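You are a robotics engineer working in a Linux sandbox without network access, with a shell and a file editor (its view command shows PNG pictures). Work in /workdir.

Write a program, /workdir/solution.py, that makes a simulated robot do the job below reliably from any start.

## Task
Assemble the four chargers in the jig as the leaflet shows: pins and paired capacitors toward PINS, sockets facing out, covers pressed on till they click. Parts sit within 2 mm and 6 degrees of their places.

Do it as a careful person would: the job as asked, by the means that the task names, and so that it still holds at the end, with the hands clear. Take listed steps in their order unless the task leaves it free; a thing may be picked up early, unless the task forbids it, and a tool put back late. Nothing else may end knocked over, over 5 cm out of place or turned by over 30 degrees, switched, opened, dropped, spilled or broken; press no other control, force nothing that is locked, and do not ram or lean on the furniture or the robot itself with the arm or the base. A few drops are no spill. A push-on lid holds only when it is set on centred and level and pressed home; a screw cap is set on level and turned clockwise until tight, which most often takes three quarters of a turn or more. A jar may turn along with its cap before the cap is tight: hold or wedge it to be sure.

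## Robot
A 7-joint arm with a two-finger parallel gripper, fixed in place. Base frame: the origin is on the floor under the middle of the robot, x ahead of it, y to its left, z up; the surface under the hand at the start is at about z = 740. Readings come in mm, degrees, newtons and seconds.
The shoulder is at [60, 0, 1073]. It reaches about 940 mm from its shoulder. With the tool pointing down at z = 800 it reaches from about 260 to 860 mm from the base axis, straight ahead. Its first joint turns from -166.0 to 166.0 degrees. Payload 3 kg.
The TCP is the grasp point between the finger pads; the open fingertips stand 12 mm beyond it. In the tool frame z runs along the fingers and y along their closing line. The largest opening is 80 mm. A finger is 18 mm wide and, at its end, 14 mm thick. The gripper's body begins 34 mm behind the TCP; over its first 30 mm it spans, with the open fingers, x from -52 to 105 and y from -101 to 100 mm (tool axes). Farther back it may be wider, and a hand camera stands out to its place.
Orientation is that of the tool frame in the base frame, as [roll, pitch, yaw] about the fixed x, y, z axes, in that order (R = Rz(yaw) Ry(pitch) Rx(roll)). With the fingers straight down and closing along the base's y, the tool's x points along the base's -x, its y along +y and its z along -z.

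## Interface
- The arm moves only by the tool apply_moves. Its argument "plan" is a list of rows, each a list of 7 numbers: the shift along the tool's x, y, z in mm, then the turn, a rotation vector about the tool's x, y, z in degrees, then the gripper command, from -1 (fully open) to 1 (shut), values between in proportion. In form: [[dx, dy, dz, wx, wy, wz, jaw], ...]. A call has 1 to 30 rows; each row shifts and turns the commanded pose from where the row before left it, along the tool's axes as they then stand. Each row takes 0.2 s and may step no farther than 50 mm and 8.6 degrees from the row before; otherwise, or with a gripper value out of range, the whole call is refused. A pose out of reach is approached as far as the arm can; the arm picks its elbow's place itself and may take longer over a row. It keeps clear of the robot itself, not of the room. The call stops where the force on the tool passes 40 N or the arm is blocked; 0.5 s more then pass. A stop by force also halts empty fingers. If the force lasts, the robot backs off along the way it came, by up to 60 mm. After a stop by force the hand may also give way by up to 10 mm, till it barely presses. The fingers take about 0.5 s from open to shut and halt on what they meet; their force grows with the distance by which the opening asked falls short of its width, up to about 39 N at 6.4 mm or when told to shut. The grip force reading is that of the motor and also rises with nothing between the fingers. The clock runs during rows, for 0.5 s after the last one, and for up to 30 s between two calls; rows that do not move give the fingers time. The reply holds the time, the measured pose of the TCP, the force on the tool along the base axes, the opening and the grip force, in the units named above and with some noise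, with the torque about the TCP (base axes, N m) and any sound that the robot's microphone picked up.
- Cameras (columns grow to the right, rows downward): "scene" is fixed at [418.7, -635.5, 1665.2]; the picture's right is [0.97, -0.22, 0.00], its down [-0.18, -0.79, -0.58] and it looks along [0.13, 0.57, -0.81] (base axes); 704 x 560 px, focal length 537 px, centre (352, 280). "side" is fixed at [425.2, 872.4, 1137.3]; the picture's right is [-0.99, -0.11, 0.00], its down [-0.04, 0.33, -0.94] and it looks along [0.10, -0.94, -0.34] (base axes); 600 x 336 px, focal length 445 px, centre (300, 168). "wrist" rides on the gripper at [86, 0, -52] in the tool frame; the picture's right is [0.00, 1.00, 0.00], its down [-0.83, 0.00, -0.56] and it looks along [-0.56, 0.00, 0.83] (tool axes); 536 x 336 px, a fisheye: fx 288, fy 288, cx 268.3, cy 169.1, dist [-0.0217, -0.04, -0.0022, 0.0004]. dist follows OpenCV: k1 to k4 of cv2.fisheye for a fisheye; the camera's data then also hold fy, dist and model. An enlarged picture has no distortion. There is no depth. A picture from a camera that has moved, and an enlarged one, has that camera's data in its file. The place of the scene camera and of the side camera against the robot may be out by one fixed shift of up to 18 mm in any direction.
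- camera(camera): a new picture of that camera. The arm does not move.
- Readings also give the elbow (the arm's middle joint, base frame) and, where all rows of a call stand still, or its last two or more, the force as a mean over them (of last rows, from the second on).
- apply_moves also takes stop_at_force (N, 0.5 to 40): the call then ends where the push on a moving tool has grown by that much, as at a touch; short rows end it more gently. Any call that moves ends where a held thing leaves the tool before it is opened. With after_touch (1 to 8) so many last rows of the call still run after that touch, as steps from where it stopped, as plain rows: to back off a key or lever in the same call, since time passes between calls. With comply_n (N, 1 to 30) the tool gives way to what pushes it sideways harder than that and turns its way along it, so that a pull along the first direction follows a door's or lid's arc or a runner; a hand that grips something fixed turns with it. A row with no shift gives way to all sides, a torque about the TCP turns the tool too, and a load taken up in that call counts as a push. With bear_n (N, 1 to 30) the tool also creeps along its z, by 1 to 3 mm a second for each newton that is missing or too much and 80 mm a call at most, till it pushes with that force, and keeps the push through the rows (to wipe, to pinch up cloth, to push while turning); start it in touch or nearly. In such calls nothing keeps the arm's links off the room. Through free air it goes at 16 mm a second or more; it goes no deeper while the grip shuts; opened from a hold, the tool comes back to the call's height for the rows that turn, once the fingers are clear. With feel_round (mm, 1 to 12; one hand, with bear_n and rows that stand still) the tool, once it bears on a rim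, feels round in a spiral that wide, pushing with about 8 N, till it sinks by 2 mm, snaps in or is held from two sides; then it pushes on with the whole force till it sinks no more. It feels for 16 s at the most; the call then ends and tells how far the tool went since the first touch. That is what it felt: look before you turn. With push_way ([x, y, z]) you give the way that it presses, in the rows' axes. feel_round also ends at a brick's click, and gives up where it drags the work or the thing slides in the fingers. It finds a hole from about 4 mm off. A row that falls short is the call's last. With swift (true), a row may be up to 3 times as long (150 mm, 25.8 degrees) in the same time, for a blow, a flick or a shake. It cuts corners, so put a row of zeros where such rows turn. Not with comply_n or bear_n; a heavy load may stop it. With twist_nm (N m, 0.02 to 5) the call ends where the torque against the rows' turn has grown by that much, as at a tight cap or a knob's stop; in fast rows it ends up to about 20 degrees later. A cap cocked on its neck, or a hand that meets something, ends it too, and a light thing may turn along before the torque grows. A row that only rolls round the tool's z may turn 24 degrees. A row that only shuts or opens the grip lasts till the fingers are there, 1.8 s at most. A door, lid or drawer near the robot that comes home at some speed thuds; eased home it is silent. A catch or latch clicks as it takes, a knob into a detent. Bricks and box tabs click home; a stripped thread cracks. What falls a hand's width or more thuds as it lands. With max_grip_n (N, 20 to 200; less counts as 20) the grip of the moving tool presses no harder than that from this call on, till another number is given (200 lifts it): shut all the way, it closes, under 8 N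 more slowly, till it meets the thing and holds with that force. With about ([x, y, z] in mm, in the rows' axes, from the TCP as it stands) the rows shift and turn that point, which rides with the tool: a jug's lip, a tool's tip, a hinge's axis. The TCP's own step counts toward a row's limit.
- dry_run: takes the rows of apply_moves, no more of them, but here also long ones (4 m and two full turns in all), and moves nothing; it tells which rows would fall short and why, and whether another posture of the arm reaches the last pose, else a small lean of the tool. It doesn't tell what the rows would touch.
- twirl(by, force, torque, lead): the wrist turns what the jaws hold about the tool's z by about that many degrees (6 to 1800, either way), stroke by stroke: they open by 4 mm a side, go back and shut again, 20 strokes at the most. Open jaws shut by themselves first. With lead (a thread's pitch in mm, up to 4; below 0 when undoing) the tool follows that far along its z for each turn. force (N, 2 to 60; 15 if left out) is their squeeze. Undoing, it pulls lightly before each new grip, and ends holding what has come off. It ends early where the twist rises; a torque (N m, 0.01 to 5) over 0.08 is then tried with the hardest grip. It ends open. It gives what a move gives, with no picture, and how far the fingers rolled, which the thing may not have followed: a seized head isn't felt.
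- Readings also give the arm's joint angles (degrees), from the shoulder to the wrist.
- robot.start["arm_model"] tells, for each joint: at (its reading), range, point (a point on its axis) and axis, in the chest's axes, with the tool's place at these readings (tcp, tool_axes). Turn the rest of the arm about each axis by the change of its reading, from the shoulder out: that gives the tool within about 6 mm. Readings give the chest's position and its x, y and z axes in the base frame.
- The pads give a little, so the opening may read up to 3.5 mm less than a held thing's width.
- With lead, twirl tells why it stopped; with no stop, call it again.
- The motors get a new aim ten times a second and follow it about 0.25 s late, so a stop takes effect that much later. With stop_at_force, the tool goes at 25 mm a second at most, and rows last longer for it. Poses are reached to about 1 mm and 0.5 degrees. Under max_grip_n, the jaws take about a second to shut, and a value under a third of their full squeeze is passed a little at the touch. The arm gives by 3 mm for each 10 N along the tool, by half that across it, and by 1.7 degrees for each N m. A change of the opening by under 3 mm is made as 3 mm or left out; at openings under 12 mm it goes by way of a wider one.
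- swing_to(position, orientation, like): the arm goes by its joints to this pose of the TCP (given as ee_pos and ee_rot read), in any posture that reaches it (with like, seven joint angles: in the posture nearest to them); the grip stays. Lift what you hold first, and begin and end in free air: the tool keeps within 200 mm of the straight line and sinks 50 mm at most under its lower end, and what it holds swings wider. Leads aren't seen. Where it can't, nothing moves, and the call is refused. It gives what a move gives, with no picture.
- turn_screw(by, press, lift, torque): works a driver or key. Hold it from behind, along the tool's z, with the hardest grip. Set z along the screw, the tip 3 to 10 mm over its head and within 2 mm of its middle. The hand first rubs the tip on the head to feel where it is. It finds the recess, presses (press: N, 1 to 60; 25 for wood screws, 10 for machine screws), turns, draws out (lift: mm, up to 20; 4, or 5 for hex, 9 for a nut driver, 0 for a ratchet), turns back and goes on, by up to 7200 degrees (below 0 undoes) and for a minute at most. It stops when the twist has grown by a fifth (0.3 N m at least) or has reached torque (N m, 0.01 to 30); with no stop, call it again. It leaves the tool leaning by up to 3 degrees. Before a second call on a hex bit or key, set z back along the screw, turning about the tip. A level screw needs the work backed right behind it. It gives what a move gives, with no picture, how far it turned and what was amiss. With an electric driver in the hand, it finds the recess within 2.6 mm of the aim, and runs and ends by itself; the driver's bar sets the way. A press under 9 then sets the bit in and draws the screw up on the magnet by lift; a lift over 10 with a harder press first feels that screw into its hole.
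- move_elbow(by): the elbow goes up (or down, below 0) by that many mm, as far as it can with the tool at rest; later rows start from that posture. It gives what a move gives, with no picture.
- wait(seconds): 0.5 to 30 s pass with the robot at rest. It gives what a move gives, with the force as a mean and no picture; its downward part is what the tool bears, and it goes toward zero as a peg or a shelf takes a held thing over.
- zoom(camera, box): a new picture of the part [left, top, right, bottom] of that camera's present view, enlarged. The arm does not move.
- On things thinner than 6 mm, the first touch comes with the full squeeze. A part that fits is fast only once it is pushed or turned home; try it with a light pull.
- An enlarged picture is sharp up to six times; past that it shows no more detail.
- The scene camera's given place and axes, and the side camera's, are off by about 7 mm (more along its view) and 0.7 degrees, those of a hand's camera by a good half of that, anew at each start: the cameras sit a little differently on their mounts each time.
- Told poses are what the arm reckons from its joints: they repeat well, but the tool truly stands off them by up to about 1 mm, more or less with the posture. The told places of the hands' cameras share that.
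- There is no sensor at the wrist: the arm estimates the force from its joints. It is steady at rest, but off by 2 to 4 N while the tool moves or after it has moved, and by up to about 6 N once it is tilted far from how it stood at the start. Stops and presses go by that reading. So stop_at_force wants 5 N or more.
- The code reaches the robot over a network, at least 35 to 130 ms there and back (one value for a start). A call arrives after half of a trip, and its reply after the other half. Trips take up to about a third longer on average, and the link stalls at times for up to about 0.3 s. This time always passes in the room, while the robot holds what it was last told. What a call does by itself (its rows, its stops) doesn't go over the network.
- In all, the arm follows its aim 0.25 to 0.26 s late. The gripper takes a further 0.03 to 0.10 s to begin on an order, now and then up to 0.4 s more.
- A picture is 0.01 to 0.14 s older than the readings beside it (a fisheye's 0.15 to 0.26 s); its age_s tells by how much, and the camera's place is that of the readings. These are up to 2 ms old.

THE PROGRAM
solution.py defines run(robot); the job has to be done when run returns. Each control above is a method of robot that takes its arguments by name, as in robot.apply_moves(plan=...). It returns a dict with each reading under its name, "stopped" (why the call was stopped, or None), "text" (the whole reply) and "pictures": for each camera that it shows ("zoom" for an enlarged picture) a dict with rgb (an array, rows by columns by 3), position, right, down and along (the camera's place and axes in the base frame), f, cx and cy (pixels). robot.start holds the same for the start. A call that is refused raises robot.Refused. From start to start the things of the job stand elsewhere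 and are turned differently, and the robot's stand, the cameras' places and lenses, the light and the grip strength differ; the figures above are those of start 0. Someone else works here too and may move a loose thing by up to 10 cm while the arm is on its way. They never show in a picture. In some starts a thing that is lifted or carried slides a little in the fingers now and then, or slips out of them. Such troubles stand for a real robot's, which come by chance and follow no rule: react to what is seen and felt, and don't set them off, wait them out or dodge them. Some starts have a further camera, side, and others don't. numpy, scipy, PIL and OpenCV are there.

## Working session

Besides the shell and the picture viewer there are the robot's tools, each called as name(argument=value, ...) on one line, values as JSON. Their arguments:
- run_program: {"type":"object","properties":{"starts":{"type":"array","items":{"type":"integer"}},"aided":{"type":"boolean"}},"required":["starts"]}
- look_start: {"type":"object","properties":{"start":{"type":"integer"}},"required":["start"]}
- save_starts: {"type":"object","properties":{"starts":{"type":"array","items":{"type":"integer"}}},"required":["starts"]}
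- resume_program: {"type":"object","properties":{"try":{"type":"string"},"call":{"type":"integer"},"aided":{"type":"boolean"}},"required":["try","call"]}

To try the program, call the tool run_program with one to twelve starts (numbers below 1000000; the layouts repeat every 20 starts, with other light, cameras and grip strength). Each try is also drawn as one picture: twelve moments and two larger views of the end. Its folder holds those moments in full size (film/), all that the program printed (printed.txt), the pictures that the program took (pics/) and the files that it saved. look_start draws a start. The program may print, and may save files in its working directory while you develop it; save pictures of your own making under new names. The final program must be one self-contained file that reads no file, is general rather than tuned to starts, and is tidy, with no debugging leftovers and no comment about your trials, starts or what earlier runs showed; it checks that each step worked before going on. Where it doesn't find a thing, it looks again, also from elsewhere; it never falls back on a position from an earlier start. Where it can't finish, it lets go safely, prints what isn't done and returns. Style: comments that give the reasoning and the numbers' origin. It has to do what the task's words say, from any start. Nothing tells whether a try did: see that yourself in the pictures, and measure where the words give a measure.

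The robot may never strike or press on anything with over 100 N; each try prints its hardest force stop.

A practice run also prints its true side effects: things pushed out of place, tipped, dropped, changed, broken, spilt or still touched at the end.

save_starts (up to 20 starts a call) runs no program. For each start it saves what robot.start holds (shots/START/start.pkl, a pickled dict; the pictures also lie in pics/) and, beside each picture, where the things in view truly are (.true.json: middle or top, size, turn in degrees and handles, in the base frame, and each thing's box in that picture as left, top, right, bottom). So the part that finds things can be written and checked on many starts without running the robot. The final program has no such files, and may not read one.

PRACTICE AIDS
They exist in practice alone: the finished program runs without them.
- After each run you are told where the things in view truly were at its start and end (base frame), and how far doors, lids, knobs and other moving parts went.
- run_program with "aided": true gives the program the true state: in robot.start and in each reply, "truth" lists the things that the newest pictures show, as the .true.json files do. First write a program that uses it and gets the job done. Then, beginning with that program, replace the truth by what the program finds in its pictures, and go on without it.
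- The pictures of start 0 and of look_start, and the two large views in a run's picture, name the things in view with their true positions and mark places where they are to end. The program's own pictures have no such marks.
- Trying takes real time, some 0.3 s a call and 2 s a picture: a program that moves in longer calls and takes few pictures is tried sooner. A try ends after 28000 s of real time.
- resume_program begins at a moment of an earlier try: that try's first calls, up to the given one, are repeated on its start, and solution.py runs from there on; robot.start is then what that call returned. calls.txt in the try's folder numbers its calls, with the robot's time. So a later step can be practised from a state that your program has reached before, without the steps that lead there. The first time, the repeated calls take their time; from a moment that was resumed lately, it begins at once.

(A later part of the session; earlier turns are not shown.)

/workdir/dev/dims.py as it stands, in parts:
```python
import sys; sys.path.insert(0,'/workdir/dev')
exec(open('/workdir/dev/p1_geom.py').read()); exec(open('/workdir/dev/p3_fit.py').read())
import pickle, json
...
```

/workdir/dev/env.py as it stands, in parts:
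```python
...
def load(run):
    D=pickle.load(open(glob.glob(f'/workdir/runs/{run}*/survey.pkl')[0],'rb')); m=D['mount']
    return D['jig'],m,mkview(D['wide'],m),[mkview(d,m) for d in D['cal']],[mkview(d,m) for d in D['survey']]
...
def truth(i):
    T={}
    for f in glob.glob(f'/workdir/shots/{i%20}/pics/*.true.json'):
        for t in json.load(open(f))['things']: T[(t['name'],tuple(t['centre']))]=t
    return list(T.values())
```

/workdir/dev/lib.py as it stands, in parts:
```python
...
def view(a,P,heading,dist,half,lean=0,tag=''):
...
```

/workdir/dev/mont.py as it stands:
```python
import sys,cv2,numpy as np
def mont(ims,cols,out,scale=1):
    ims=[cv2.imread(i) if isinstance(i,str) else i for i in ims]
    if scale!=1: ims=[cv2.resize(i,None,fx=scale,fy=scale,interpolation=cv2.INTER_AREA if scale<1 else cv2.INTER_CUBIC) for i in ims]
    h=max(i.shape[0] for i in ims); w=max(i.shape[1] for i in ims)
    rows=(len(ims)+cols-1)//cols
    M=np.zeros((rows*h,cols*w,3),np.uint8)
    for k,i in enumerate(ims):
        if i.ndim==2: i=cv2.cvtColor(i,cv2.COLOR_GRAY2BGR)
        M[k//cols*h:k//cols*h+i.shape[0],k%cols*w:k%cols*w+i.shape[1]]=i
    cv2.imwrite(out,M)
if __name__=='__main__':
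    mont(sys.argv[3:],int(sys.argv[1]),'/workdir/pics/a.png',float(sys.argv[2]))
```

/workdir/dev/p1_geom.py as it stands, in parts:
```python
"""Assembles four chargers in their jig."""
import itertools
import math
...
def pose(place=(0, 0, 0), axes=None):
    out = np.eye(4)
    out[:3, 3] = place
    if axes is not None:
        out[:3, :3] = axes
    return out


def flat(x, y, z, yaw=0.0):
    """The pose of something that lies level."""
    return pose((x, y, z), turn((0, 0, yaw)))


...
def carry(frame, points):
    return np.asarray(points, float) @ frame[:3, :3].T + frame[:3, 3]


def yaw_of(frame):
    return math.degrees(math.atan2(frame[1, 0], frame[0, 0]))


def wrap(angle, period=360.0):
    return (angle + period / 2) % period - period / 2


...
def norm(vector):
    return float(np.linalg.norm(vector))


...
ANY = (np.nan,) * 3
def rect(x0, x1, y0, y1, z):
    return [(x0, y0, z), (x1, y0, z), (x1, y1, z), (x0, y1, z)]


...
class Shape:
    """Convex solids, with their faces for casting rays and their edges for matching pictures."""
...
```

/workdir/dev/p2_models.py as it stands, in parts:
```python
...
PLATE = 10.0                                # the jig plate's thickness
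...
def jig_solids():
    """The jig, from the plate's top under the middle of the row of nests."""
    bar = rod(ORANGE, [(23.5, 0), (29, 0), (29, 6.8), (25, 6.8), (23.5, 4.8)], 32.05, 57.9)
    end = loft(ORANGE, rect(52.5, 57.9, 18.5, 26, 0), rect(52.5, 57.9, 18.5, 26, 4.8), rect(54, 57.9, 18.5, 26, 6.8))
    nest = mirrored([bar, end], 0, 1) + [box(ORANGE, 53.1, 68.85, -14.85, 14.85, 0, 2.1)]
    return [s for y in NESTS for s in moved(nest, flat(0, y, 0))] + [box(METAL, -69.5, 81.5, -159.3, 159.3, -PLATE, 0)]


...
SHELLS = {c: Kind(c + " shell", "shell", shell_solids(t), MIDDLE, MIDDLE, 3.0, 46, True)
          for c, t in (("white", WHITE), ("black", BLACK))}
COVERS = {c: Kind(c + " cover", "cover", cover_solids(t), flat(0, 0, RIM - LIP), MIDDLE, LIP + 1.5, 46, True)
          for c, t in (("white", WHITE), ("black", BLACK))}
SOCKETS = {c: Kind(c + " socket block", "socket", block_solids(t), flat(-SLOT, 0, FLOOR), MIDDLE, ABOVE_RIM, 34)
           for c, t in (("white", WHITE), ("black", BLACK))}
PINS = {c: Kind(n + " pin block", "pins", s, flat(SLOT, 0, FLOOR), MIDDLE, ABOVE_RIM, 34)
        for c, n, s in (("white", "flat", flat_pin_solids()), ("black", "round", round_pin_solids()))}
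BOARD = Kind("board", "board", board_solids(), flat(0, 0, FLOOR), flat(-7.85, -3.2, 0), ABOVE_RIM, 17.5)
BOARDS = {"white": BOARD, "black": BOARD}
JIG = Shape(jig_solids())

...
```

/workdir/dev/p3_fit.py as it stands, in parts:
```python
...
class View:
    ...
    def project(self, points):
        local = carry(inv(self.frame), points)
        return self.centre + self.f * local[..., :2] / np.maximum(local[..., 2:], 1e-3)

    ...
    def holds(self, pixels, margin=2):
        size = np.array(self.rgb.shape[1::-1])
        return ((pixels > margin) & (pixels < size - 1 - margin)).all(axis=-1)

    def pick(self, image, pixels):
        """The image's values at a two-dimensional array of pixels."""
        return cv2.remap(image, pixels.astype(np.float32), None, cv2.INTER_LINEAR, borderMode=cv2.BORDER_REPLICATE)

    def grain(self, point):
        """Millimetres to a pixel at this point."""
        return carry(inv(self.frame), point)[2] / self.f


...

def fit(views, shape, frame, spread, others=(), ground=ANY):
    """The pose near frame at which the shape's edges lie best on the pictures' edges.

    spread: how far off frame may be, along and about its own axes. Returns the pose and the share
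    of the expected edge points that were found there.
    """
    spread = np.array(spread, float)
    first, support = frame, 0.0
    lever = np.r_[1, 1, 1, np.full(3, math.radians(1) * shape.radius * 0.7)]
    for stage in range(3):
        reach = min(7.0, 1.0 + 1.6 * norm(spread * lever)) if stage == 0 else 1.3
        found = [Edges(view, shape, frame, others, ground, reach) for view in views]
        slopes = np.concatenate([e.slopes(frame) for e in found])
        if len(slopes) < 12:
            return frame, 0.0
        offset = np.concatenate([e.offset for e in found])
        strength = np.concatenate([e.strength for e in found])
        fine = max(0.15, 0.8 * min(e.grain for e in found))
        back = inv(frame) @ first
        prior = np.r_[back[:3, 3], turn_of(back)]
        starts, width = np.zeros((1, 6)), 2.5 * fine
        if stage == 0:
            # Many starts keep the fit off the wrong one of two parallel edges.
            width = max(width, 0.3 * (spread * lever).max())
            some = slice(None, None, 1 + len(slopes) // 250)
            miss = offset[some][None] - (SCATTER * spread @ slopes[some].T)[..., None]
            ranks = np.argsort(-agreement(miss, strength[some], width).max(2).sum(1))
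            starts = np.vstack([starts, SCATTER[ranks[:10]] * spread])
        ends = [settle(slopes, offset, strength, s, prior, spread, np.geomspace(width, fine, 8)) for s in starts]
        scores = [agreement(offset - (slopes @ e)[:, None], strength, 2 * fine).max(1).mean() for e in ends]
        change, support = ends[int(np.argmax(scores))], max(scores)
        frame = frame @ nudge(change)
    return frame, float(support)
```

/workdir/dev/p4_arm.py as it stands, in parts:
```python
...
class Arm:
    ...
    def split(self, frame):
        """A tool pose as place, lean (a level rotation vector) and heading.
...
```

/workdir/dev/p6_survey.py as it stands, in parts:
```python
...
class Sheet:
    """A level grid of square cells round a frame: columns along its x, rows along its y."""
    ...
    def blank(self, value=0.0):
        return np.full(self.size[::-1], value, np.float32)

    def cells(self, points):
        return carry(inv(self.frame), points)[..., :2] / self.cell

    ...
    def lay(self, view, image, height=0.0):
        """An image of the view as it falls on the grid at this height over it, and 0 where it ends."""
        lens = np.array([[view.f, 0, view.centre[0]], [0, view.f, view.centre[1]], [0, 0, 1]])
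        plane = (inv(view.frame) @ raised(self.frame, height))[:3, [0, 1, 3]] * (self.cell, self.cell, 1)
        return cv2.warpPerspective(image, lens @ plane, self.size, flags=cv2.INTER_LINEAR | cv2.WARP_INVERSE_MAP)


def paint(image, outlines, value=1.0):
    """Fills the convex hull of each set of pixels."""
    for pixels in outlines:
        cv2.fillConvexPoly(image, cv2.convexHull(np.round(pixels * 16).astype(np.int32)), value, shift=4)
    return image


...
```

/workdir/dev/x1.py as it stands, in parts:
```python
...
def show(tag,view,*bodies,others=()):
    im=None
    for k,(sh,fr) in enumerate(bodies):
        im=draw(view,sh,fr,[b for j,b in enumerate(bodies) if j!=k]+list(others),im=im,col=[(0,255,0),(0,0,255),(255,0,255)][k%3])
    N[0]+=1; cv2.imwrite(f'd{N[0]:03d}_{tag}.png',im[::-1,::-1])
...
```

run_program(starts=[24,25,27,28,32,34])

```text
start 24: the program ran to its end; ended at 64 s after 53 calls; force stops 0; side effects: none; picture: runs/014_start24/film.png
truly, at the start (base frame, mm): white lower shell middle [402.0, 39.0, 747.0], turned 172.0 degrees; charger board middle [550.0, 172.0, 749.0], turned -93.0 degrees; flat pin block middle [801.0, -293.0, 749.0], turned 90.0 degrees; white socket block middle [416.0, -117.0, 749.0], turned 42.0 degrees; white lower shell middle [559.0, 336.0, 747.0], turned -59.0 degrees; charger board middle [637.0, -552.0, 749.0], turned 78.0 degrees; flat pin block middle [748.0, -304.0, 749.0], turned 95.0 degrees; white socket block middle [740.0, -150.0, 749.0], turned 67.0 degrees; black lower shell middle [603.0, 46.0, 747.0], turned -99.0 degrees; charger board middle [719.0, 191.0, 749.0], turned -87.0 degrees; round pin block middle [769.0, 73.0, 749.0], turned -92.0 degrees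; black socket block middle [850.0, 135.0, 749.0], turned -69.0 degrees; black lower shell middle [799.0, -48.0, 747.0], turned 29.0 degrees; charger board middle [745.0, -543.0, 749.0], turned 0.0 degrees; round pin block middle [747.0, -224.0, 749.0], turned 68.0 degrees; black socket block middle [703.0, -67.0, 749.0], turned -51.0 degrees
truly, at the end (base frame, mm): white lower shell middle [402.0, 39.0, 747.0], turned 172.0 degrees; charger board middle [550.0, 172.0, 749.0], turned -93.0 degrees; flat pin block middle [801.0, -293.0, 749.0], turned 90.0 degrees; white socket block middle [416.0, -117.0, 749.0], turned 42.0 degrees; white lower shell middle [559.0, 336.0, 747.0], turned -59.0 degrees; charger board middle [637.0, -552.0, 749.0], turned 78.0 degrees; flat pin block middle [748.0, -304.0, 749.0], turned 95.0 degrees; white socket block middle [740.0, -150.0, 749.0], turned 67.0 degrees; black lower shell middle [603.0, 46.0, 747.0], turned -99.0 degrees; charger board middle [719.0, 191.0, 749.0], turned -87.0 degrees; round pin block middle [769.0, 73.0, 749.0], turned -92.0 degrees; black socket block middle [850.0, 135.0, 749.0], turned -69.0 degrees; black lower shell middle [799.0, -48.0, 747.0], turned 29.0 degrees; charger board middle [745.0, -543.0, 749.0], turned 0.0 degrees; round pin block middle [747.0, -224.0, 749.0], turned 68.0 degrees; black socket block middle [703.0, -67.0, 749.0], turned -51.0 degrees
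[0.94 0.92 0.92 0.87] [-0.12  0.77 -6.85] jig [ 599.42 -169.37  748.7 ] -0.0 mount [-3.85, 2.47, -6.84, 0.01, 0.38, -0.21]

start 25: the program ran to its end; ended at 64 s after 53 calls; force stops 0; side effects: none; picture: runs/014_start25/film.png
truly, at the start (base frame, mm): white lower shell middle [450.0, 338.0, 747.0], turned -106.0 degrees; charger board middle [593.0, 232.0, 749.0], turned -60.0 degrees; flat pin block middle [491.0, 69.0, 749.0], turned -137.0 degrees; white socket block middle [784.0, -254.0, 749.0], turned -139.0 degrees; white lower shell middle [698.0, 394.0, 747.0], turned 88.0 degrees; charger board middle [454.0, -376.0, 749.0], turned -54.0 degrees; flat pin block middle [757.0, 25.0, 749.0], turned 130.0 degrees; white socket block middle [700.0, -48.0, 749.0], turned 108.0 degrees; black lower shell middle [774.0, 108.0, 747.0], turned -108.0 degrees; charger board middle [484.0, 251.0, 749.0], turned 92.0 degrees; round pin block middle [865.0, 265.0, 749.0], turned -172.0 degrees; black socket block middle [496.0, -138.0, 749.0], turned 138.0 degrees; black lower shell middle [721.0, 267.0, 747.0], turned -71.0 degrees; charger board middle [658.0, -392.0, 749.0], turned -93.0 degrees; round pin block middle [809.0, -57.0, 749.0], turned -3.0 degrees; black socket block middle [697.0, -241.0, 749.0], turned 74.0 degrees
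truly, at the end (base frame, mm): white lower shell middle [450.0, 338.0, 747.0], turned -106.0 degrees; charger board middle [593.0, 232.0, 749.0], turned -60.0 degrees; flat pin block middle [491.0, 69.0, 749.0], turned -137.0 degrees; white socket block middle [784.0, -254.0, 749.0], turned -139.0 degrees; white lower shell middle [698.0, 394.0, 747.0], turned 88.0 degrees; charger board middle [454.0, -376.0, 749.0], turned -54.0 degrees; flat pin block middle [757.0, 25.0, 749.0], turned 130.0 degrees; white socket block middle [700.0, -48.0, 749.0], turned 108.0 degrees; black lower shell middle [774.0, 108.0, 747.0], turned -108.0 degrees; charger board middle [484.0, 251.0, 749.0], turned 92.0 degrees; round pin block middle [865.0, 265.0, 749.0], turned -172.0 degrees; black socket block middle [496.0, -138.0, 749.0], turned 138.0 degrees; black lower shell middle [721.0, 267.0, 747.0], turned -71.0 degrees; charger board middle [658.0, -392.0, 749.0], turned -93.0 degrees; round pin block middle [809.0, -57.0, 749.0], turned -3.0 degrees; black socket block middle [697.0, -241.0, 749.0], turned 74.0 degrees
[0.94 0.94 0.93 0.9 ] [-0.24  2.23 -5.77] jig [599.24 -19.26 749.46] -0.0 mount [-0.69, 2.17, -5.45, 0.12, -0.22, 0.16]

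start 27: the program ran to its end; ended at 64 s after 53 calls; force stops 0; side effects: none; picture: runs/014_start27/film.png
truly, at the start (base frame, mm): white lower shell middle [277.0, 433.0, 747.0], turned 176.0 degrees; charger board middle [145.0, 493.0, 749.0], turned 90.0 degrees; flat pin block middle [544.0, 650.0, 749.0], turned -53.0 degrees; white socket block middle [365.0, 551.0, 749.0], turned 55.0 degrees; white lower shell middle [308.0, 669.0, 747.0], turned -27.0 degrees; charger board middle [712.0, 91.0, 749.0], turned 118.0 degrees; flat pin block middle [530.0, 554.0, 749.0], turned 128.0 degrees; white socket block middle [366.0, 384.0, 749.0], turned -179.0 degrees; black lower shell middle [636.0, 530.0, 747.0], turned 41.0 degrees; charger board middle [455.0, 681.0, 749.0], turned 154.0 degrees; round pin block middle [579.0, 600.0, 749.0], turned -46.0 degrees; black socket block middle [539.0, 718.0, 749.0], turned -59.0 degrees; black lower shell middle [142.0, 718.0, 747.0], turned 156.0 degrees; charger board middle [857.0, 209.0, 749.0], turned -49.0 degrees; round pin block middle [691.0, 430.0, 749.0], turned -4.0 degrees; black socket block middle [798.0, 264.0, 749.0], turned -21.0 degrees
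truly, at the end (base frame, mm): white lower shell middle [277.0, 433.0, 747.0], turned 176.0 degrees; charger board middle [145.0, 493.0, 749.0], turned 90.0 degrees; flat pin block middle [544.0, 650.0, 749.0], turned -53.0 degrees; white socket block middle [365.0, 551.0, 749.0], turned 55.0 degrees; white lower shell middle [308.0, 669.0, 747.0], turned -27.0 degrees; charger board middle [712.0, 91.0, 749.0], turned 118.0 degrees; flat pin block middle [530.0, 554.0, 749.0], turned 128.0 degrees; white socket block middle [366.0, 384.0, 749.0], turned -179.0 degrees; black lower shell middle [636.0, 530.0, 747.0], turned 41.0 degrees; charger board middle [455.0, 681.0, 749.0], turned 154.0 degrees; round pin block middle [579.0, 600.0, 749.0], turned -46.0 degrees; black socket block middle [539.0, 718.0, 749.0], turned -59.0 degrees; black lower shell middle [142.0, 718.0, 747.0], turned 156.0 degrees; charger board middle [857.0, 209.0, 749.0], turned -49.0 degrees; round pin block middle [691.0, 430.0, 749.0], turned -4.0 degrees; black socket block middle [798.0, 264.0, 749.0], turned -21.0 degrees
[0.92 0.95 0.92 0.89] [ 0.31  1.7  -2.23] jig [509.28 410.99 749.2 ] 44.8 mount [-2.76, -2.45, -1.83, -0.46, 0.08, 0.31]

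start 28: the program ran to its end; ended at 62 s after 53 calls; force stops 0; side effects: none; picture: runs/014_start28/film.png
truly, at the start (base frame, mm): white lower shell middle [481.0, 34.0, 747.0], turned 155.0 degrees; charger board middle [586.0, 328.0, 749.0], turned -50.0 degrees; flat pin block middle [818.0, -146.0, 749.0], turned -82.0 degrees; white socket block middle [717.0, -99.0, 749.0], turned 69.0 degrees; white lower shell middle [614.0, 147.0, 747.0], turned 30.0 degrees; charger board middle [455.0, -480.0, 749.0], turned -93.0 degrees; flat pin block middle [800.0, -25.0, 749.0], turned -30.0 degrees; white socket block middle [798.0, -224.0, 749.0], turned 59.0 degrees; black lower shell middle [726.0, 76.0, 747.0], turned -4.0 degrees; charger board middle [727.0, 209.0, 749.0], turned -13.0 degrees; round pin block middle [870.0, 168.0, 749.0], turned 56.0 degrees; black socket block middle [822.0, 70.0, 749.0], turned -105.0 degrees; black lower shell middle [722.0, 365.0, 747.0], turned -95.0 degrees; charger board middle [673.0, -504.0, 749.0], turned 101.0 degrees; round pin block middle [739.0, -168.0, 749.0], turned 88.0 degrees; black socket block middle [824.0, -326.0, 749.0], turned 22.0 degrees
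truly, at the end (base frame, mm): white lower shell middle [481.0, 34.0, 747.0], turned 155.0 degrees; charger board middle [586.0, 328.0, 749.0], turned -50.0 degrees; flat pin block middle [818.0, -146.0, 749.0], turned -82.0 degrees; white socket block middle [717.0, -99.0, 749.0], turned 69.0 degrees; white lower shell middle [614.0, 147.0, 747.0], turned 30.0 degrees; charger board middle [455.0, -480.0, 749.0], turned -93.0 degrees; flat pin block middle [800.0, -25.0, 749.0], turned -30.0 degrees; white socket block middle [798.0, -224.0, 749.0], turned 59.0 degrees; black lower shell middle [726.0, 76.0, 747.0], turned -4.0 degrees; charger board middle [727.0, 209.0, 749.0], turned -13.0 degrees; round pin block middle [870.0, 168.0, 749.0], turned 56.0 degrees; black socket block middle [822.0, 70.0, 749.0], turned -105.0 degrees; black lower shell middle [722.0, 365.0, 747.0], turned -95.0 degrees; charger board middle [673.0, -504.0, 749.0], turned 101.0 degrees; round pin block middle [739.0, -168.0, 749.0], turned 88.0 degrees; black socket block middle [824.0, -326.0, 749.0], turned 22.0 degrees
[0.94 0.94 0.93 0.9 ] [ 3.62 -2.03 -2.17] jig [ 599.1  -118.64  747.85] -0.1 mount [1.3, -4.11, -3.16, -0.07, -0.04, 0.22]

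start 32: the program ran to its end; ended at 65 s after 53 calls; force stops 0; side effects: none; picture: runs/014_start32/film.png
truly, at the start (base frame, mm): white lower shell middle [542.0, 186.0, 747.0], turned -70.0 degrees; charger board middle [419.0, 331.0, 749.0], turned 35.0 degrees; flat pin block middle [848.0, -345.0, 749.0], turned 105.0 degrees; white socket block middle [492.0, -182.0, 749.0], turned -92.0 degrees; white lower shell middle [424.0, -59.0, 747.0], turned -29.0 degrees; charger board middle [582.0, -448.0, 749.0], turned -88.0 degrees; flat pin block middle [753.0, -37.0, 749.0], turned -84.0 degrees; white socket block middle [732.0, -115.0, 749.0], turned 153.0 degrees; black lower shell middle [754.0, 158.0, 747.0], turned -81.0 degrees; charger board middle [671.0, 243.0, 749.0], turned -1.0 degrees; round pin block middle [814.0, -51.0, 749.0], turned -151.0 degrees; black socket block middle [776.0, -225.0, 749.0], turned 50.0 degrees; black lower shell middle [671.0, 365.0, 747.0], turned 124.0 degrees; charger board middle [733.0, -385.0, 749.0], turned -86.0 degrees; round pin block middle [800.0, -149.0, 749.0], turned 177.0 degrees; black socket block middle [765.0, 91.0, 749.0], turned -18.0 degrees
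truly, at the end (base frame, mm): white lower shell middle [542.0, 186.0, 747.0], turned -70.0 degrees; charger board middle [419.0, 331.0, 749.0], turned 35.0 degrees; flat pin block middle [848.0, -345.0, 749.0], turned 105.0 degrees; white socket block middle [492.0, -182.0, 749.0], turned -92.0 degrees; white lower shell middle [424.0, -59.0, 747.0], turned -29.0 degrees; charger board middle [582.0, -448.0, 749.0], turned -88.0 degrees; flat pin block middle [753.0, -37.0, 749.0], turned -84.0 degrees; white socket block middle [732.0, -115.0, 749.0], turned 153.0 degrees; black lower shell middle [754.0, 158.0, 747.0], turned -81.0 degrees; charger board middle [671.0, 243.0, 749.0], turned -1.0 degrees; round pin block middle [814.0, -51.0, 749.0], turned -151.0 degrees; black socket block middle [776.0, -225.0, 749.0], turned 50.0 degrees; black lower shell middle [671.0, 365.0, 747.0], turned 124.0 degrees; charger board middle [733.0, -385.0, 749.0], turned -86.0 degrees; round pin block middle [800.0, -149.0, 749.0], turned 177.0 degrees; black socket block middle [765.0, 91.0, 749.0], turned -18.0 degrees
[0.95 0.97 0.94 0.89] [ 3.55 -0.37  0.51] jig [600.75 -69.17 749.54] -0.1 mount [2.64, -1.64, -0.58, 0.37, -0.41, 0.72]

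start 34: the program ran to its end; ended at 66 s after 53 calls; force stops 0; side effects: none; picture: runs/014_start34/film.png
truly, at the start (base frame, mm): white lower shell middle [310.0, 596.0, 747.0], turned -42.0 degrees; charger board middle [122.0, 513.0, 749.0], turned -51.0 degrees; flat pin block middle [639.0, 458.0, 749.0], turned -166.0 degrees; white socket block middle [410.0, 350.0, 749.0], turned -5.0 degrees; white lower shell middle [242.0, 846.0, 747.0], turned 129.0 degrees; charger board middle [637.0, 75.0, 749.0], turned 86.0 degrees; flat pin block middle [552.0, 547.0, 749.0], turned 129.0 degrees; white socket block middle [606.0, 563.0, 749.0], turned 124.0 degrees; black lower shell middle [415.0, 677.0, 747.0], turned -43.0 degrees; charger board middle [232.0, 681.0, 749.0], turned -156.0 degrees; round pin block middle [744.0, 472.0, 749.0], turned 22.0 degrees; black socket block middle [460.0, 615.0, 749.0], turned 132.0 degrees; black lower shell middle [333.0, 766.0, 747.0], turned -44.0 degrees; charger board middle [811.0, 230.0, 749.0], turned 123.0 degrees; round pin block middle [531.0, 672.0, 749.0], turned -1.0 degrees; black socket block middle [331.0, 361.0, 749.0], turned -94.0 degrees
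truly, at the end (base frame, mm): white lower shell middle [310.0, 596.0, 747.0], turned -42.0 degrees; charger board middle [122.0, 513.0, 749.0], turned -51.0 degrees; flat pin block middle [639.0, 458.0, 749.0], turned -166.0 degrees; white socket block middle [410.0, 350.0, 749.0], turned -5.0 degrees; white lower shell middle [242.0, 846.0, 747.0], turned 129.0 degrees; charger board middle [637.0, 75.0, 749.0], turned 86.0 degrees; flat pin block middle [552.0, 547.0, 749.0], turned 129.0 degrees; white socket block middle [606.0, 563.0, 749.0], turned 124.0 degrees; black lower shell middle [415.0, 677.0, 747.0], turned -43.0 degrees; charger board middle [232.0, 681.0, 749.0], turned -156.0 degrees; round pin block middle [744.0, 472.0, 749.0], turned 22.0 degrees; black socket block middle [460.0, 615.0, 749.0], turned 132.0 degrees; black lower shell middle [333.0, 766.0, 747.0], turned -44.0 degrees; charger board middle [811.0, 230.0, 749.0], turned 123.0 degrees; round pin block middle [531.0, 672.0, 749.0], turned -1.0 degrees; black socket block middle [331.0, 361.0, 749.0], turned -94.0 degrees
[0.96 0.96 0.94 0.9 ] [ 1.9   2.   -1.94] jig [474.42 444.72 749.52] 44.9 mount [-0.42, -1.93, -2.26, -0.06, -0.28, 0.65]
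```

```bash
cd /workdir/dev; cat > t1.py <<'EOF'
from env import *
def table_colour(views,jig):
    ring=carry(jig,[(x,y,-PLATE) for x in np.linspace(-160,170,34) for y in np.linspace(-250,250,51) if abs(x-6)>95 or abs(y)>180])
    out=[]
    for v in views:
        p=v.project(ring); p=p[v.holds(p)]
        if len(p): out.append(v.pick(v.soft,p[None])[0])
    return np.median(np.concatenate(out),0),[np.median(o,0).round().tolist() for o in out if len(o)>300]
ims=[]
for run in ('014_start24','014_start25','014_start27','014_start28','014_start32','014_start34'):
    jig,m,w,cal,S=load(run)
    tc,per=table_colour(S,jig); print(run,tc,per[:6])
    sh=Sheet(jig@flat(0,0,-PLATE),(-330,-680),(480,680),1.0)
    bare=sh.blank(); seen=sh.blank()
    for v in S:
        n=v.soft/tc
        thing=(n[...,0]>1.55*n[...,2])|(n[...,2]<0.36)
        ok=paint(np.ones(thing.shape,np.float32),[v.project(carry(v.hand[1],c)) for c in v.hand[0].corners]+[v.project(carry(v.hand[1],rect(-13,13,-30,30,-36)+rect(-11,11,-17,17,14)))],0.0)
        bare=np.maximum(bare,sh.lay(v,ok*~thing,2)); seen+=sh.lay(v,ok,2)
    im=np.where(bare>.5,np.minimum(seen*20+60,200),np.where(seen>.5,255,0)).astype(np.uint8)
    ims.append(im.T[::-1,::-1])
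mont(ims,2,'/workdir/pics/a.png',0.5)
EOF
python3 t1.py
```

```text
014_start24 [ 44.9   70.21 101.45] [[47.0, 76.0, 112.0], [44.0, 71.0, 104.0], [45.0, 71.0, 104.0], [51.0, 80.0, 116.0], [44.0, 68.0, 100.0], [36.0, 57.0, 84.0]]
014_start25 [ 50.04  78.45 108.4 ] [[54.0, 86.0, 122.0], [49.0, 78.0, 111.0], [56.0, 88.0, 124.0], [53.0, 85.0, 120.0], [53.0, 83.0, 116.0], [45.0, 71.0, 99.0]]
014_start27 [ 68.41 103.67 145.61] [[69.0, 108.0, 153.0], [68.0, 105.0, 149.0], [78.0, 119.0, 168.0], [78.0, 120.0, 170.0], [50.0, 73.0, 104.0], [46.0, 72.0, 101.0]]
014_start28 [ 68.19 105.09 144.07] [[74.0, 117.0, 161.0], [66.0, 103.0, 143.0], [72.0, 113.0, 155.0], [66.0, 104.0, 143.0], [54.0, 83.0, 115.0], [44.0, 69.0, 95.0]]
014_start32 [ 71.16 103.47 136.23] [[79.0, 117.0, 156.0], [72.0, 107.0, 144.0], [79.0, 116.0, 155.0], [74.0, 110.0, 147.0], [55.0, 81.0, 107.0], [74.0, 107.0, 141.0]]
014_start34 [ 55.72  83.62 110.92] [[65.0, 99.0, 133.0], [56.0, 87.0, 115.0], [60.0, 90.0, 120.0], [69.0, 106.0, 143.0], [55.0, 84.0, 111.0], [48.0, 73.0, 97.0]]
```

View /workdir/pics/a.png

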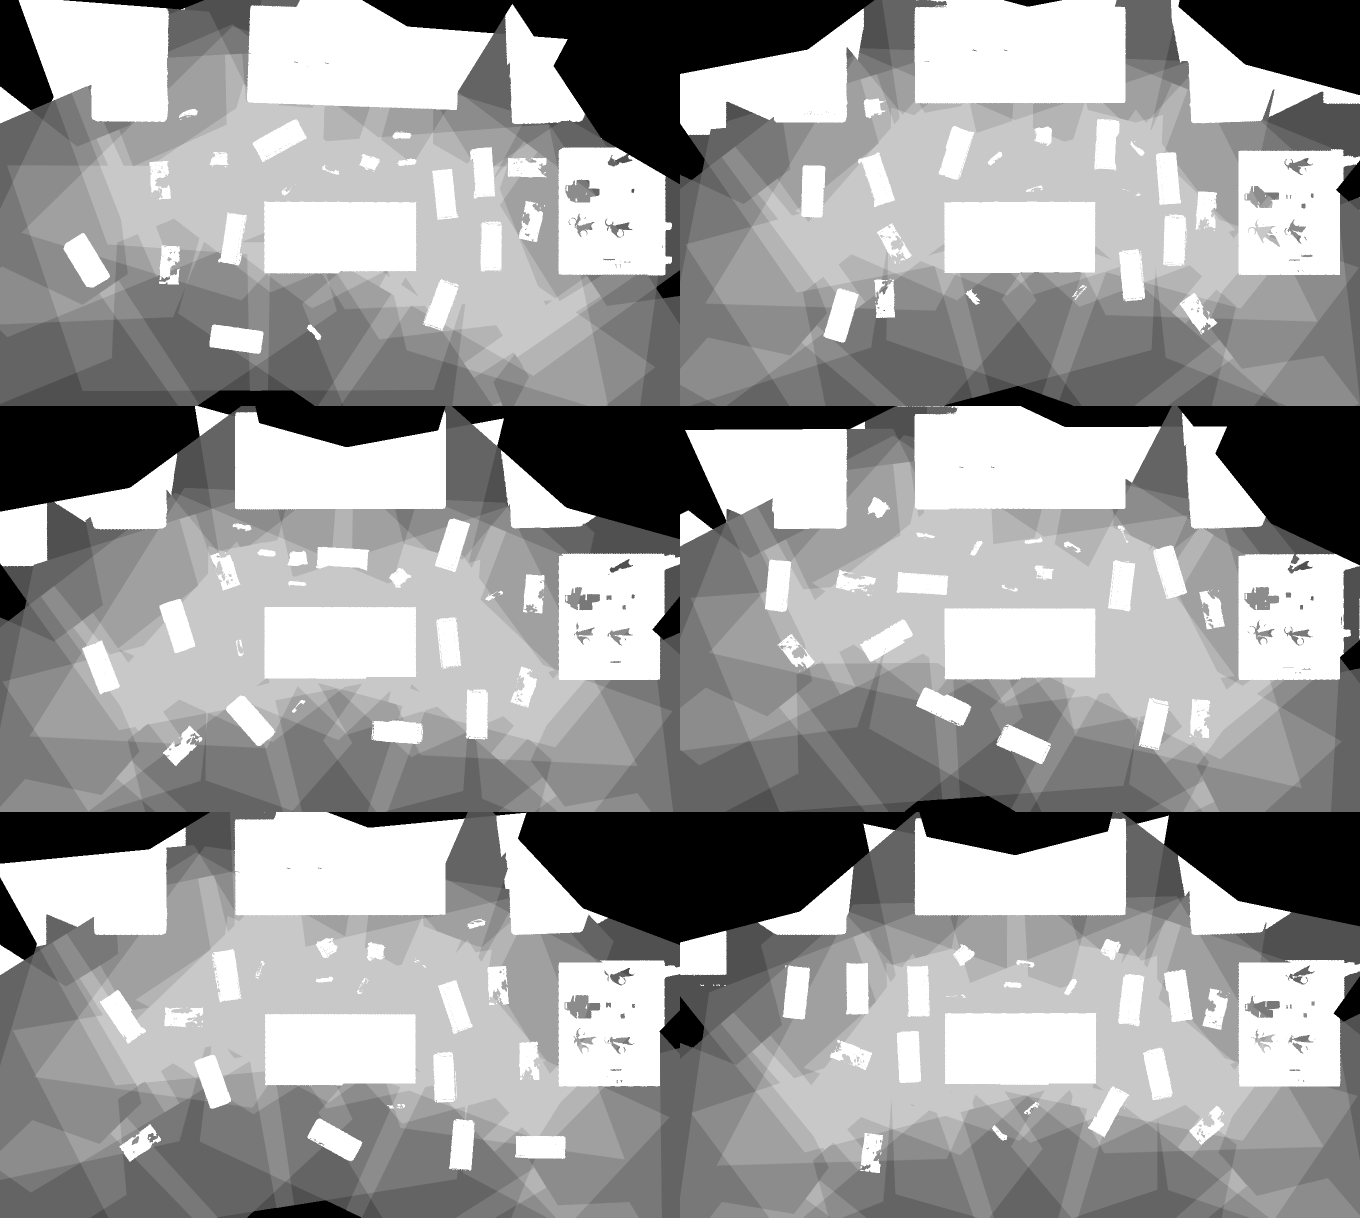

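```bash
cd /workdir/dev; cat > t2.py <<'EOF'
from env import *
jig,m,w,cal,S=load('014_start25'); tc=np.array([50,78.4,108.4])
ims=[]
for p in [(496,-138),(697,-241),(700,-48),(593,232)]:
    P=np.array([*p,748.]); vs=sorted([v for v in S if v.holds(v.project(P),40)],key=lambda v:v.grain(P))[:3]
    for v in vs:
        c=v.project(P); r=int(42/v.grain(P))
        crop=cv2.getRectSubPix(v.rgb,(2*r,2*r),tuple(c)); sf=cv2.getRectSubPix(v.soft,(2*r,2*r),tuple(c)); n=sf/tc
        ratio=n[...,0]/n[...,2]
        a=cv2.resize(np.clip(crop[...,::-1]*1.4,0,255).astype(np.uint8),(200,200),interpolation=cv2.INTER_CUBIC)
        b=np.dstack([(n[...,2]<.36)*255,(ratio>1.55)*255,(ratio>1.25)*255]).astype(np.uint8)
        ims+=[a,cv2.resize(b,(200,200),interpolation=cv2.INTER_NEAREST)]
mont(ims,6,'/workdir/pics/a.png',1)
EOF
python3 t2.py
```

```text
(no output)
```

View /workdir/pics/a.png

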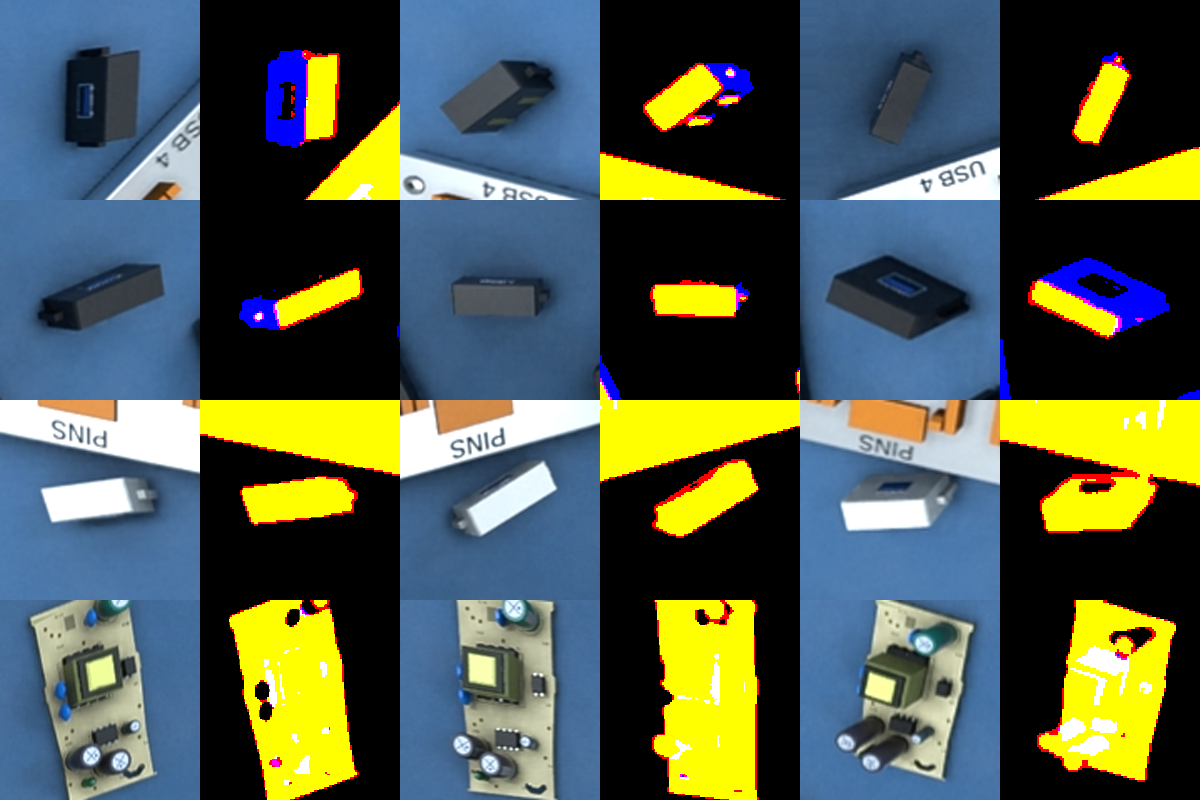

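```bash
cd /workdir/dev; python3 - <<'EOF'
s=open('p3_fit.py').read()
s=s.replace('''def fit(views, shape, frame, spread, others=(), ground=ANY):
    """The pose near frame at which the shape's edges lie best on the pictures' edges.

    spread: how far off frame may be, along and about its own axes. Returns the pose and the share
    of the expected edge points that were found there.
    """''','''# support: the share of the expected edges that the pictures show. evidence: the length of those found
# less that of those missed, which lets a shape with more edges win over a plainer one that also fits.
Match = collections.namedtuple("Match", "frame support evidence")


def fit(views, shape, frame, spread, others=(), ground=ANY):
    """The pose near frame at which the shape's edges lie best on the pictures' edges.

    spread: how far off frame may be, along and about its own axes.
    """''')
s=s.replace("    first, support = frame, 0.0\n","    first = frame\n").replace("return frame, 0.0\n","return Match(frame, 0.0, 0.0)\n")
s=s.replace("    return frame, float(support)\n","""    length = sum(len(e.points) * e.spacing for e in found) / len(views)
    return Match(frame, float(support), float((support - 0.3) * length))
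""")
open('p3_fit.py','w').write(s)
s=open('p1_geom.py').read()
s=s.replace("import itertools","import collections\nimport itertools")
open('p1_geom.py','w').write(s)
s=open('p2_models.py').read()
s=s.replace("JIG = Shape(jig_solids())","KINDS = [BOARD] + [kinds[c] for kinds in (SHELLS, COVERS, SOCKETS, PINS) for c in kinds]\nJIG = Shape(jig_solids())")
open('p2_models.py','w').write(s)
EOF
cat >> p6_survey.py <<'EOF'


def table_colour(views, jig):
    """The middling colour of a band round the jig, most of which is bare table."""
    band = carry(jig, [(x, y, -PLATE) for x in range(-160, 171, 10) for y in range(-250, 251, 10)
                       if abs(x) > 100 or abs(y) > 180])
    pixels = [view.project(band) for view in views]
    return np.median(np.vstack([v.pick(v.soft, p[None])[0][v.holds(p)] for v, p in zip(views, pixels)]), axis=0)


def masks(view, table):
    """Three images of 0 and 1: not hidden by the fingers; covered by a thing; bare table."""
    share = view.soft / table
    warmth, blue = share[..., 0] / (share[..., 2] + 1e-3), share[..., 2]
    # White, black and card are all greyer than the blue table, by 1.5 and more. Upright black faces
    # mirror its blue, but are half as bright as the table beside them, while shadows are soft.
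    plain = ((abs(warmth - 1) < 0.2) & (blue > 0.4)).astype(np.float32)
    beside = cv2.blur(plain * blue, (61, 61)) / (cv2.blur(plain, (61, 61)) + 1e-3)
    thing = ((warmth > 1.3) | (blue < 0.65 * beside) | (blue < 0.25)).astype(np.uint8)
    gaps, _ = ndimage.label(thing == 0)
    thing[np.bincount(gaps.ravel())[gaps] < 400] = 1            # blue ports and capacitors
    shape, tool = view.hand
    seen = paint(np.ones_like(plain), [view.project(carry(tool, np.vstack(shape.corners)))], 0.0)
    seen = cv2.erode(seen, np.ones((9, 9)))
    return seen, seen * thing, seen * (1 - thing) * (warmth > 0.75)


class Part:
    def __init__(self, kind, frame):
        self.kind, self.frame = kind, frame

    @property
    def body(self):
        return self.kind.shape, self.frame

    @property
    def middle(self):
        return carry(self.frame, self.kind.shape.middle)

    def outlines(self, sheet):
        return [sheet.cells(carry(self.frame, corners)) for corners in self.kind.shape.corners]


def likely_places(sheet, covered, shape, rest):
    """Poses at which the shape's plan is covered and a rim round it is bare, each with its score."""
    reach = int(shape.radius) + 8
    small = Sheet(np.eye(4), (-reach // 2 * 2,) * 2, (-(-reach // 2) * 2,) * 2, sheet.cell)
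    middle = carry(rest, shape.middle) * (1, 1, 0)
    best, turned = sheet.blank(-1), sheet.blank()
    for yaw in range(0, 360, 6):
        frame = flat(0, 0, 0, yaw) @ pose(-middle) @ rest
        plan = paint(small.blank(), [small.cells(carry(frame, corners)) for corners in shape.corners])
        rim = cv2.dilate(plan, np.ones((5, 5))) - plan
        score = cv2.filter2D(covered, -1, plan / plan.sum() - rim / rim.sum())
        turned[score > best] = yaw
        best = np.maximum(best, score)
    peaks = np.argwhere((best > 0.55) & (best == cv2.dilate(best, np.ones((15, 15)))))
    return [(float(best[r, c]), sheet.frame @ flat(c * sheet.cell, r * sheet.cell, 0, turned[r, c]) @ pose(-middle) @ rest)
            for r, c in peaks]
EOF
cat > t3.py <<'EOF'
from env import *
ims=[]
for run in ('014_start24','014_start25','014_start27','014_start28','014_start32','014_start34')[:int(sys.argv[1])]:
    jig,m,w,cal,S=load(run); t0=time.time()
    tc=table_colour(S,jig)
    sh=Sheet(jig@flat(0,0,-PLATE),(-330,-680),(480,680),2.0)
    M=[masks(v,tc) for v in S]
    seen=sum(sh.lay(v,k[0],3) for v,k in zip(S,M)); thing=sum(sh.lay(v,k[1],3) for v,k in zip(S,M))
    cov=np.clip((thing/(seen+1e-3)-.6)/.3,0,1).astype(np.float32)
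    t1=time.time()
    C=[]
    for k in (BOARD,SHELLS['white'],SOCKETS['white'],PINS['white'],PINS['black']):
        c=likely_places(sh,cov,k.shape,np.eye(4)); C+=[(k,)+x for x in c]
    print(run,t1-t0,time.time()-t1,len(C))
    for t in truth(int(run[9:])):
        near=[(k.name.split()[-2][:3]+k.name.split()[-1][:3] if ' ' in k.name else k.name,round(s,2),round(wrap(yaw_of(F)-t['yaw']-90)),round(norm(carry(F,k.shape.middle)[:2]-t['centre'][:2]))) for k,s,F in C if norm(carry(F,k.shape.middle)[:2]-t['centre'][:2])<25]
        if int(sys.argv[1])<3: print(t['name'][:12],near)
    ims.append((cov*255).astype(np.uint8).T[::-1,::-1])
mont(ims,2,'/workdir/pics/a.png',1)
EOF
python3 t3.py 2
```

```text
014_start24 1.127486228942871 18.671961307525635 174
white lower  [('whishe', 0.91, -178, 1)]
charger boar [('board', 0.88, 3, 1), ('whishe', 0.6, 3, 13), ('whishe', 0.6, 3, 11), ('whishe', 0.6, 3, 9), ('whishe', 0.6, 3, 7), ('whishe', 0.6, 3, 6), ('whishe', 0.6, 3, 4), ('whishe', 0.6, 3, 3), ('whishe', 0.6, 3, 4), ('whishe', 0.6, 3, 5), ('whishe', 0.6, 3, 7), ('whishe', 0.6, 3, 8), ('whishe', 0.6, 3, 10), ('whishe', 0.6, 3, 12), ('whishe', 0.6, 3, 12), ('whishe', 0.6, 3, 10), ('whishe', 0.6, 3, 9), ('whishe', 0.6, 3, 7), ('whishe', 0.6, 3, 5), ('whishe', 0.6, 3, 3), ('whishe', 0.6, 3, 1), ('whishe', 0.6, 3, 2), ('whishe', 0.6, 3, 4), ('whishe', 0.6, 3, 6), ('whishe', 0.6, 3, 8), ('whishe', 0.6, 3, 10), ('whishe', 0.6, 3, 12), ('whishe', 0.6, 3, 12), ('whishe', 0.6, 3, 10), ('whishe', 0.6, 3, 8), ('whishe', 0.6, 3, 6), ('whishe', 0.6, 3, 4), ('whishe', 0.6, 3, 2), ('whishe', 0.6, 3, 1), ('whishe', 0.6, 3, 2), ('whishe', 0.6, 3, 4), ('whishe', 0.6, 3, 6), ('whishe', 0.6, 3, 8), ('whishe', 0.6, 3, 10), ('whishe', 0.6, 3, 12)]
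flat pin blo [('socblo', 0.7, -174, 8), ('pinblo', 0.66, 6, 1)]
white socket [('socblo', 0.82, 0, 1), ('pinblo', 0.75, 0, 9)]
white lower  [('whishe', 0.62, -1, 2)]
charger boar [('board', 0.91, 0, 2), ('whishe', 0.61, 0, 4), ('whishe', 0.61, 0, 5), ('whishe', 0.61, 0, 7), ('whishe', 0.61, 0, 9), ('whishe', 0.61, 0, 11), ('whishe', 0.61, 0, 13), ('whishe', 0.61, 0, 8), ('whishe', 0.61, 0, 6), ('whishe', 0.61, 0, 4), ('whishe', 0.61, 0, 2), ('whishe', 0.61, 0, 1), ('whishe', 0.61, 0, 3), ('whishe', 0.61, 0, 4), ('whishe', 0.61, 0, 6), ('whishe', 0.61, 0, 8), ('whishe', 0.61, 0, 10), ('whishe', 0.61, 0, 12), ('whishe', 0.61, 0, 14), ('whishe', 0.61, 0, 12), ('whishe', 0.61, 0, 10), ('whishe', 0.61, 0, 8), ('whishe', 0.61, 0, 6), ('whishe', 0.61, 0, 4), ('whishe', 0.61, 0, 2), ('whishe', 0.61, 0, 1), ('whishe', 0.61, 0, 2), ('whishe', 0.61, 0, 4), ('whishe', 0.61, 0, 6), ('whishe', 0.61, 0, 8), ('whishe', 0.61, 0, 10), ('whishe', 0.61, 0, 14), ('whishe', 0.61, 0, 12), ('whishe', 0.61, 0, 10), ('whishe', 0.61, 0, 8), ('whishe', 0.61, 0, 6), ('whishe', 0.61, 0, 5), ('whishe', 0.61, 0, 3), ('whishe', 0.61, 0, 3), ('whishe', 0.61, 0, 15), ('whishe', 0.61, 0, 13), ('whishe', 0.61, 0, 11), ('whishe', 0.61, 0, 9)]
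flat pin blo [('socblo', 0.72, -179, 7), ('pinblo', 0.68, 1, 1)]
white socket [('socblo', 0.83, -1, 2), ('pinblo', 0.73, -1, 7)]
black lower  [('whishe', 0.72, -177, 2)]
charger boar [('board', 0.87, 3, 1), ('whishe', 0.6, -3, 14), ('whishe', 0.6, -3, 12), ('whishe', 0.6, -3, 10), ('whishe', 0.6, -3, 8), ('whishe', 0.6, -3, 6), ('whishe', 0.6, -3, 4), ('whishe', 0.6, -3, 3), ('whishe', 0.6, -3, 3), ('whishe', 0.6, -3, 4), ('whishe', 0.6, -3, 5), ('whishe', 0.6, -3, 7), ('whishe', 0.6, -3, 9), ('whishe', 0.6, -3, 11), ('whishe', 0.6, -3, 13), ('whishe', 0.6, -3, 13), ('whishe', 0.6, -3, 11), ('whishe', 0.6, -3, 9), ('whishe', 0.6, -3, 7), ('whishe', 0.6, -3, 5), ('whishe', 0.6, -3, 3), ('whishe', 0.6, -3, 1), ('whishe', 0.6, -3, 1), ('whishe', 0.6, -3, 3), ('whishe', 0.6, -3, 5), ('whishe', 0.6, -3, 7), ('whishe', 0.6, -3, 9), ('whishe', 0.6, -3, 11), ('whishe', 0.6, -3, 13)]
round pin bl [('socblo', 0.57, 104, 14), ('pinblo', 0.75, 2, 2)]
black socket [('socblo', 0.72, -3, 2), ('pinblo', 0.7, -3, 8)]
black lower  [('whishe', 0.83, 1, 1)]
charger boar [('board', 0.9, 0, 2), ('whishe', 0.6, 0, 7), ('whishe', 0.6, 0, 6), ('whishe', 0.6, 0, 5), ('whishe', 0.6, 0, 4), ('whishe', 0.6, 0, 6), ('whishe', 0.6, 0, 4), ('whishe', 0.6, 0, 3), ('whishe', 0.6, 0, 2), ('whishe', 0.6, 0, 6), ('whishe', 0.6, 0, 4), ('whishe', 0.6, 0, 2), ('whishe', 0.6, 0, 0), ('whishe', 0.6, 0, 6), ('whishe', 0.6, 0, 4), ('whishe', 0.6, 0, 2), ('whishe', 0.6, 0, 2), ('whishe', 0.6, 0, 7), ('whishe', 0.6, 0, 5), ('whishe', 0.6, 0, 4), ('whishe', 0.6, 0, 4)]
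round pin bl [('socblo', 0.57, -80, 13), ('pinblo', 0.75, -2, 1)]
black socket [('socblo', 0.81, -3, 1), ('pinblo', 0.75, -3, 7)]
014_start25 0.397691011428833 18.276475191116333 126
white lower  [('whishe', 0.9, 179, 1)]
charger boar [('board', 0.92, 180, 2), ('whishe', 0.61, -6, 12), ('whishe', 0.61, -6, 8), ('whishe', 0.61, -6, 3), ('whishe', 0.61, -6, 7), ('whishe', 0.61, -6, 12)]
flat pin blo [('socblo', 0.66, 173, 10), ('pinblo', 0.68, 5, 2)]
white socket [('socblo', 0.76, 175, 2), ('pinblo', 0.71, -5, 5)]
white lower  [('whishe', 0.83, -178, 1)]
charger boar [('board', 0.94, 0, 1), ('whishe', 0.59, 6, 10), ('whishe', 0.59, 6, 7), ('whishe', 0.59, 6, 4), ('whishe', 0.59, 6, 2), ('whishe', 0.59, 6, 3), ('whishe', 0.59, 6, 3), ('whishe', 0.59, 6, 5), ('whishe', 0.59, 6, 6), ('whishe', 0.59, 6, 8), ('whishe', 0.59, 6, 9), ('whishe', 0.59, 6, 11), ('whishe', 0.59, 6, 12)]
flat pin blo [('socblo', 0.67, 176, 8), ('pinblo', 0.66, 2, 2)]
white socket [('socblo', 0.77, 180, 1), ('pinblo', 0.71, 180, 8)]
black lower  [('whishe', 0.76, 180, 1)]
charger boar [('board', 0.94, -2, 1), ('whishe', 0.6, 178, 15), ('whishe', 0.6, 178, 13), ('whishe', 0.6, 178, 11), ('whishe', 0.6, 178, 9), ('whishe', 0.6, 178, 7), ('whishe', 0.6, 178, 5), ('whishe', 0.6, 178, 3), ('whishe', 0.6, 178, 2), ('whishe', 0.6, 178, 3), ('whishe', 0.6, 178, 4), ('whishe', 0.6, 178, 6), ('whishe', 0.6, 178, 8), ('whishe', 0.6, 178, 15), ('whishe', 0.6, 178, 13), ('whishe', 0.6, 178, 11), ('whishe', 0.6, 178, 9), ('whishe', 0.6, 178, 7), ('whishe', 0.6, 178, 5), ('whishe', 0.6, 178, 3), ('whishe', 0.6, 178, 1), ('whishe', 0.6, 178, 1), ('whishe', 0.6, 178, 3), ('whishe', 0.6, 178, 5), ('whishe', 0.6, 178, 7), ('whishe', 0.6, 178, 15), ('whishe', 0.6, 178, 13), ('whishe', 0.6, 178, 11), ('whishe', 0.6, 178, 9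), ('whishe', 0.6, 178, 7), ('whishe', 0.6, 178, 5), ('whishe', 0.6, 178, 3), ('whishe', 0.6, 178, 2), ('whishe', 0.6, 178, 2), ('whishe', 0.6, 178, 4), ('whishe', 0.6, 178, 6), ('whishe', 0.6, 178, 8)]
round pin bl [('socblo', 0.57, 94, 15), ('socblo', 0.59, 82, 15), ('pinblo', 0.8, -2, 4)]
black socket [('socblo', 0.86, 180, 1), ('pinblo', 0.76, 0, 7)]
black lower  [('whishe', 0.79, -1, 2)]
charger boar [('board', 0.89, -3, 2), ('whishe', 0.61, 3, 13), ('whishe', 0.61, 3, 11), ('whishe', 0.61, 3, 9), ('whishe', 0.61, 3, 7), ('whishe', 0.61, 3, 5), ('whishe', 0.61, 3, 3), ('whishe', 0.61, 3, 1), ('whishe', 0.61, 3, 1), ('whishe', 0.61, 3, 3), ('whishe', 0.61, 3, 5), ('whishe', 0.61, 3, 7), ('whishe', 0.61, 3, 9), ('whishe', 0.61, 3, 11), ('whishe', 0.61, 3, 13), ('whishe', 0.61, 3, 11), ('whishe', 0.61, 3, 9), ('whishe', 0.61, 3, 7), ('whishe', 0.61, 3, 5), ('whishe', 0.61, 3, 3), ('whishe', 0.61, 3, 2), ('whishe', 0.61, 3, 2), ('whishe', 0.61, 3, 3), ('whishe', 0.61, 3, 5), ('whishe', 0.61, 3, 7), ('whishe', 0.61, 3, 9), ('whishe', 0.61, 3, 11)]
round pin bl [('socblo', 0.58, -3, 20), ('pinblo', 0.73, -3, 3)]
black socket [('socblo', 0.83, -2, 1), ('pinblo', 0.77, 178, 7)]
```

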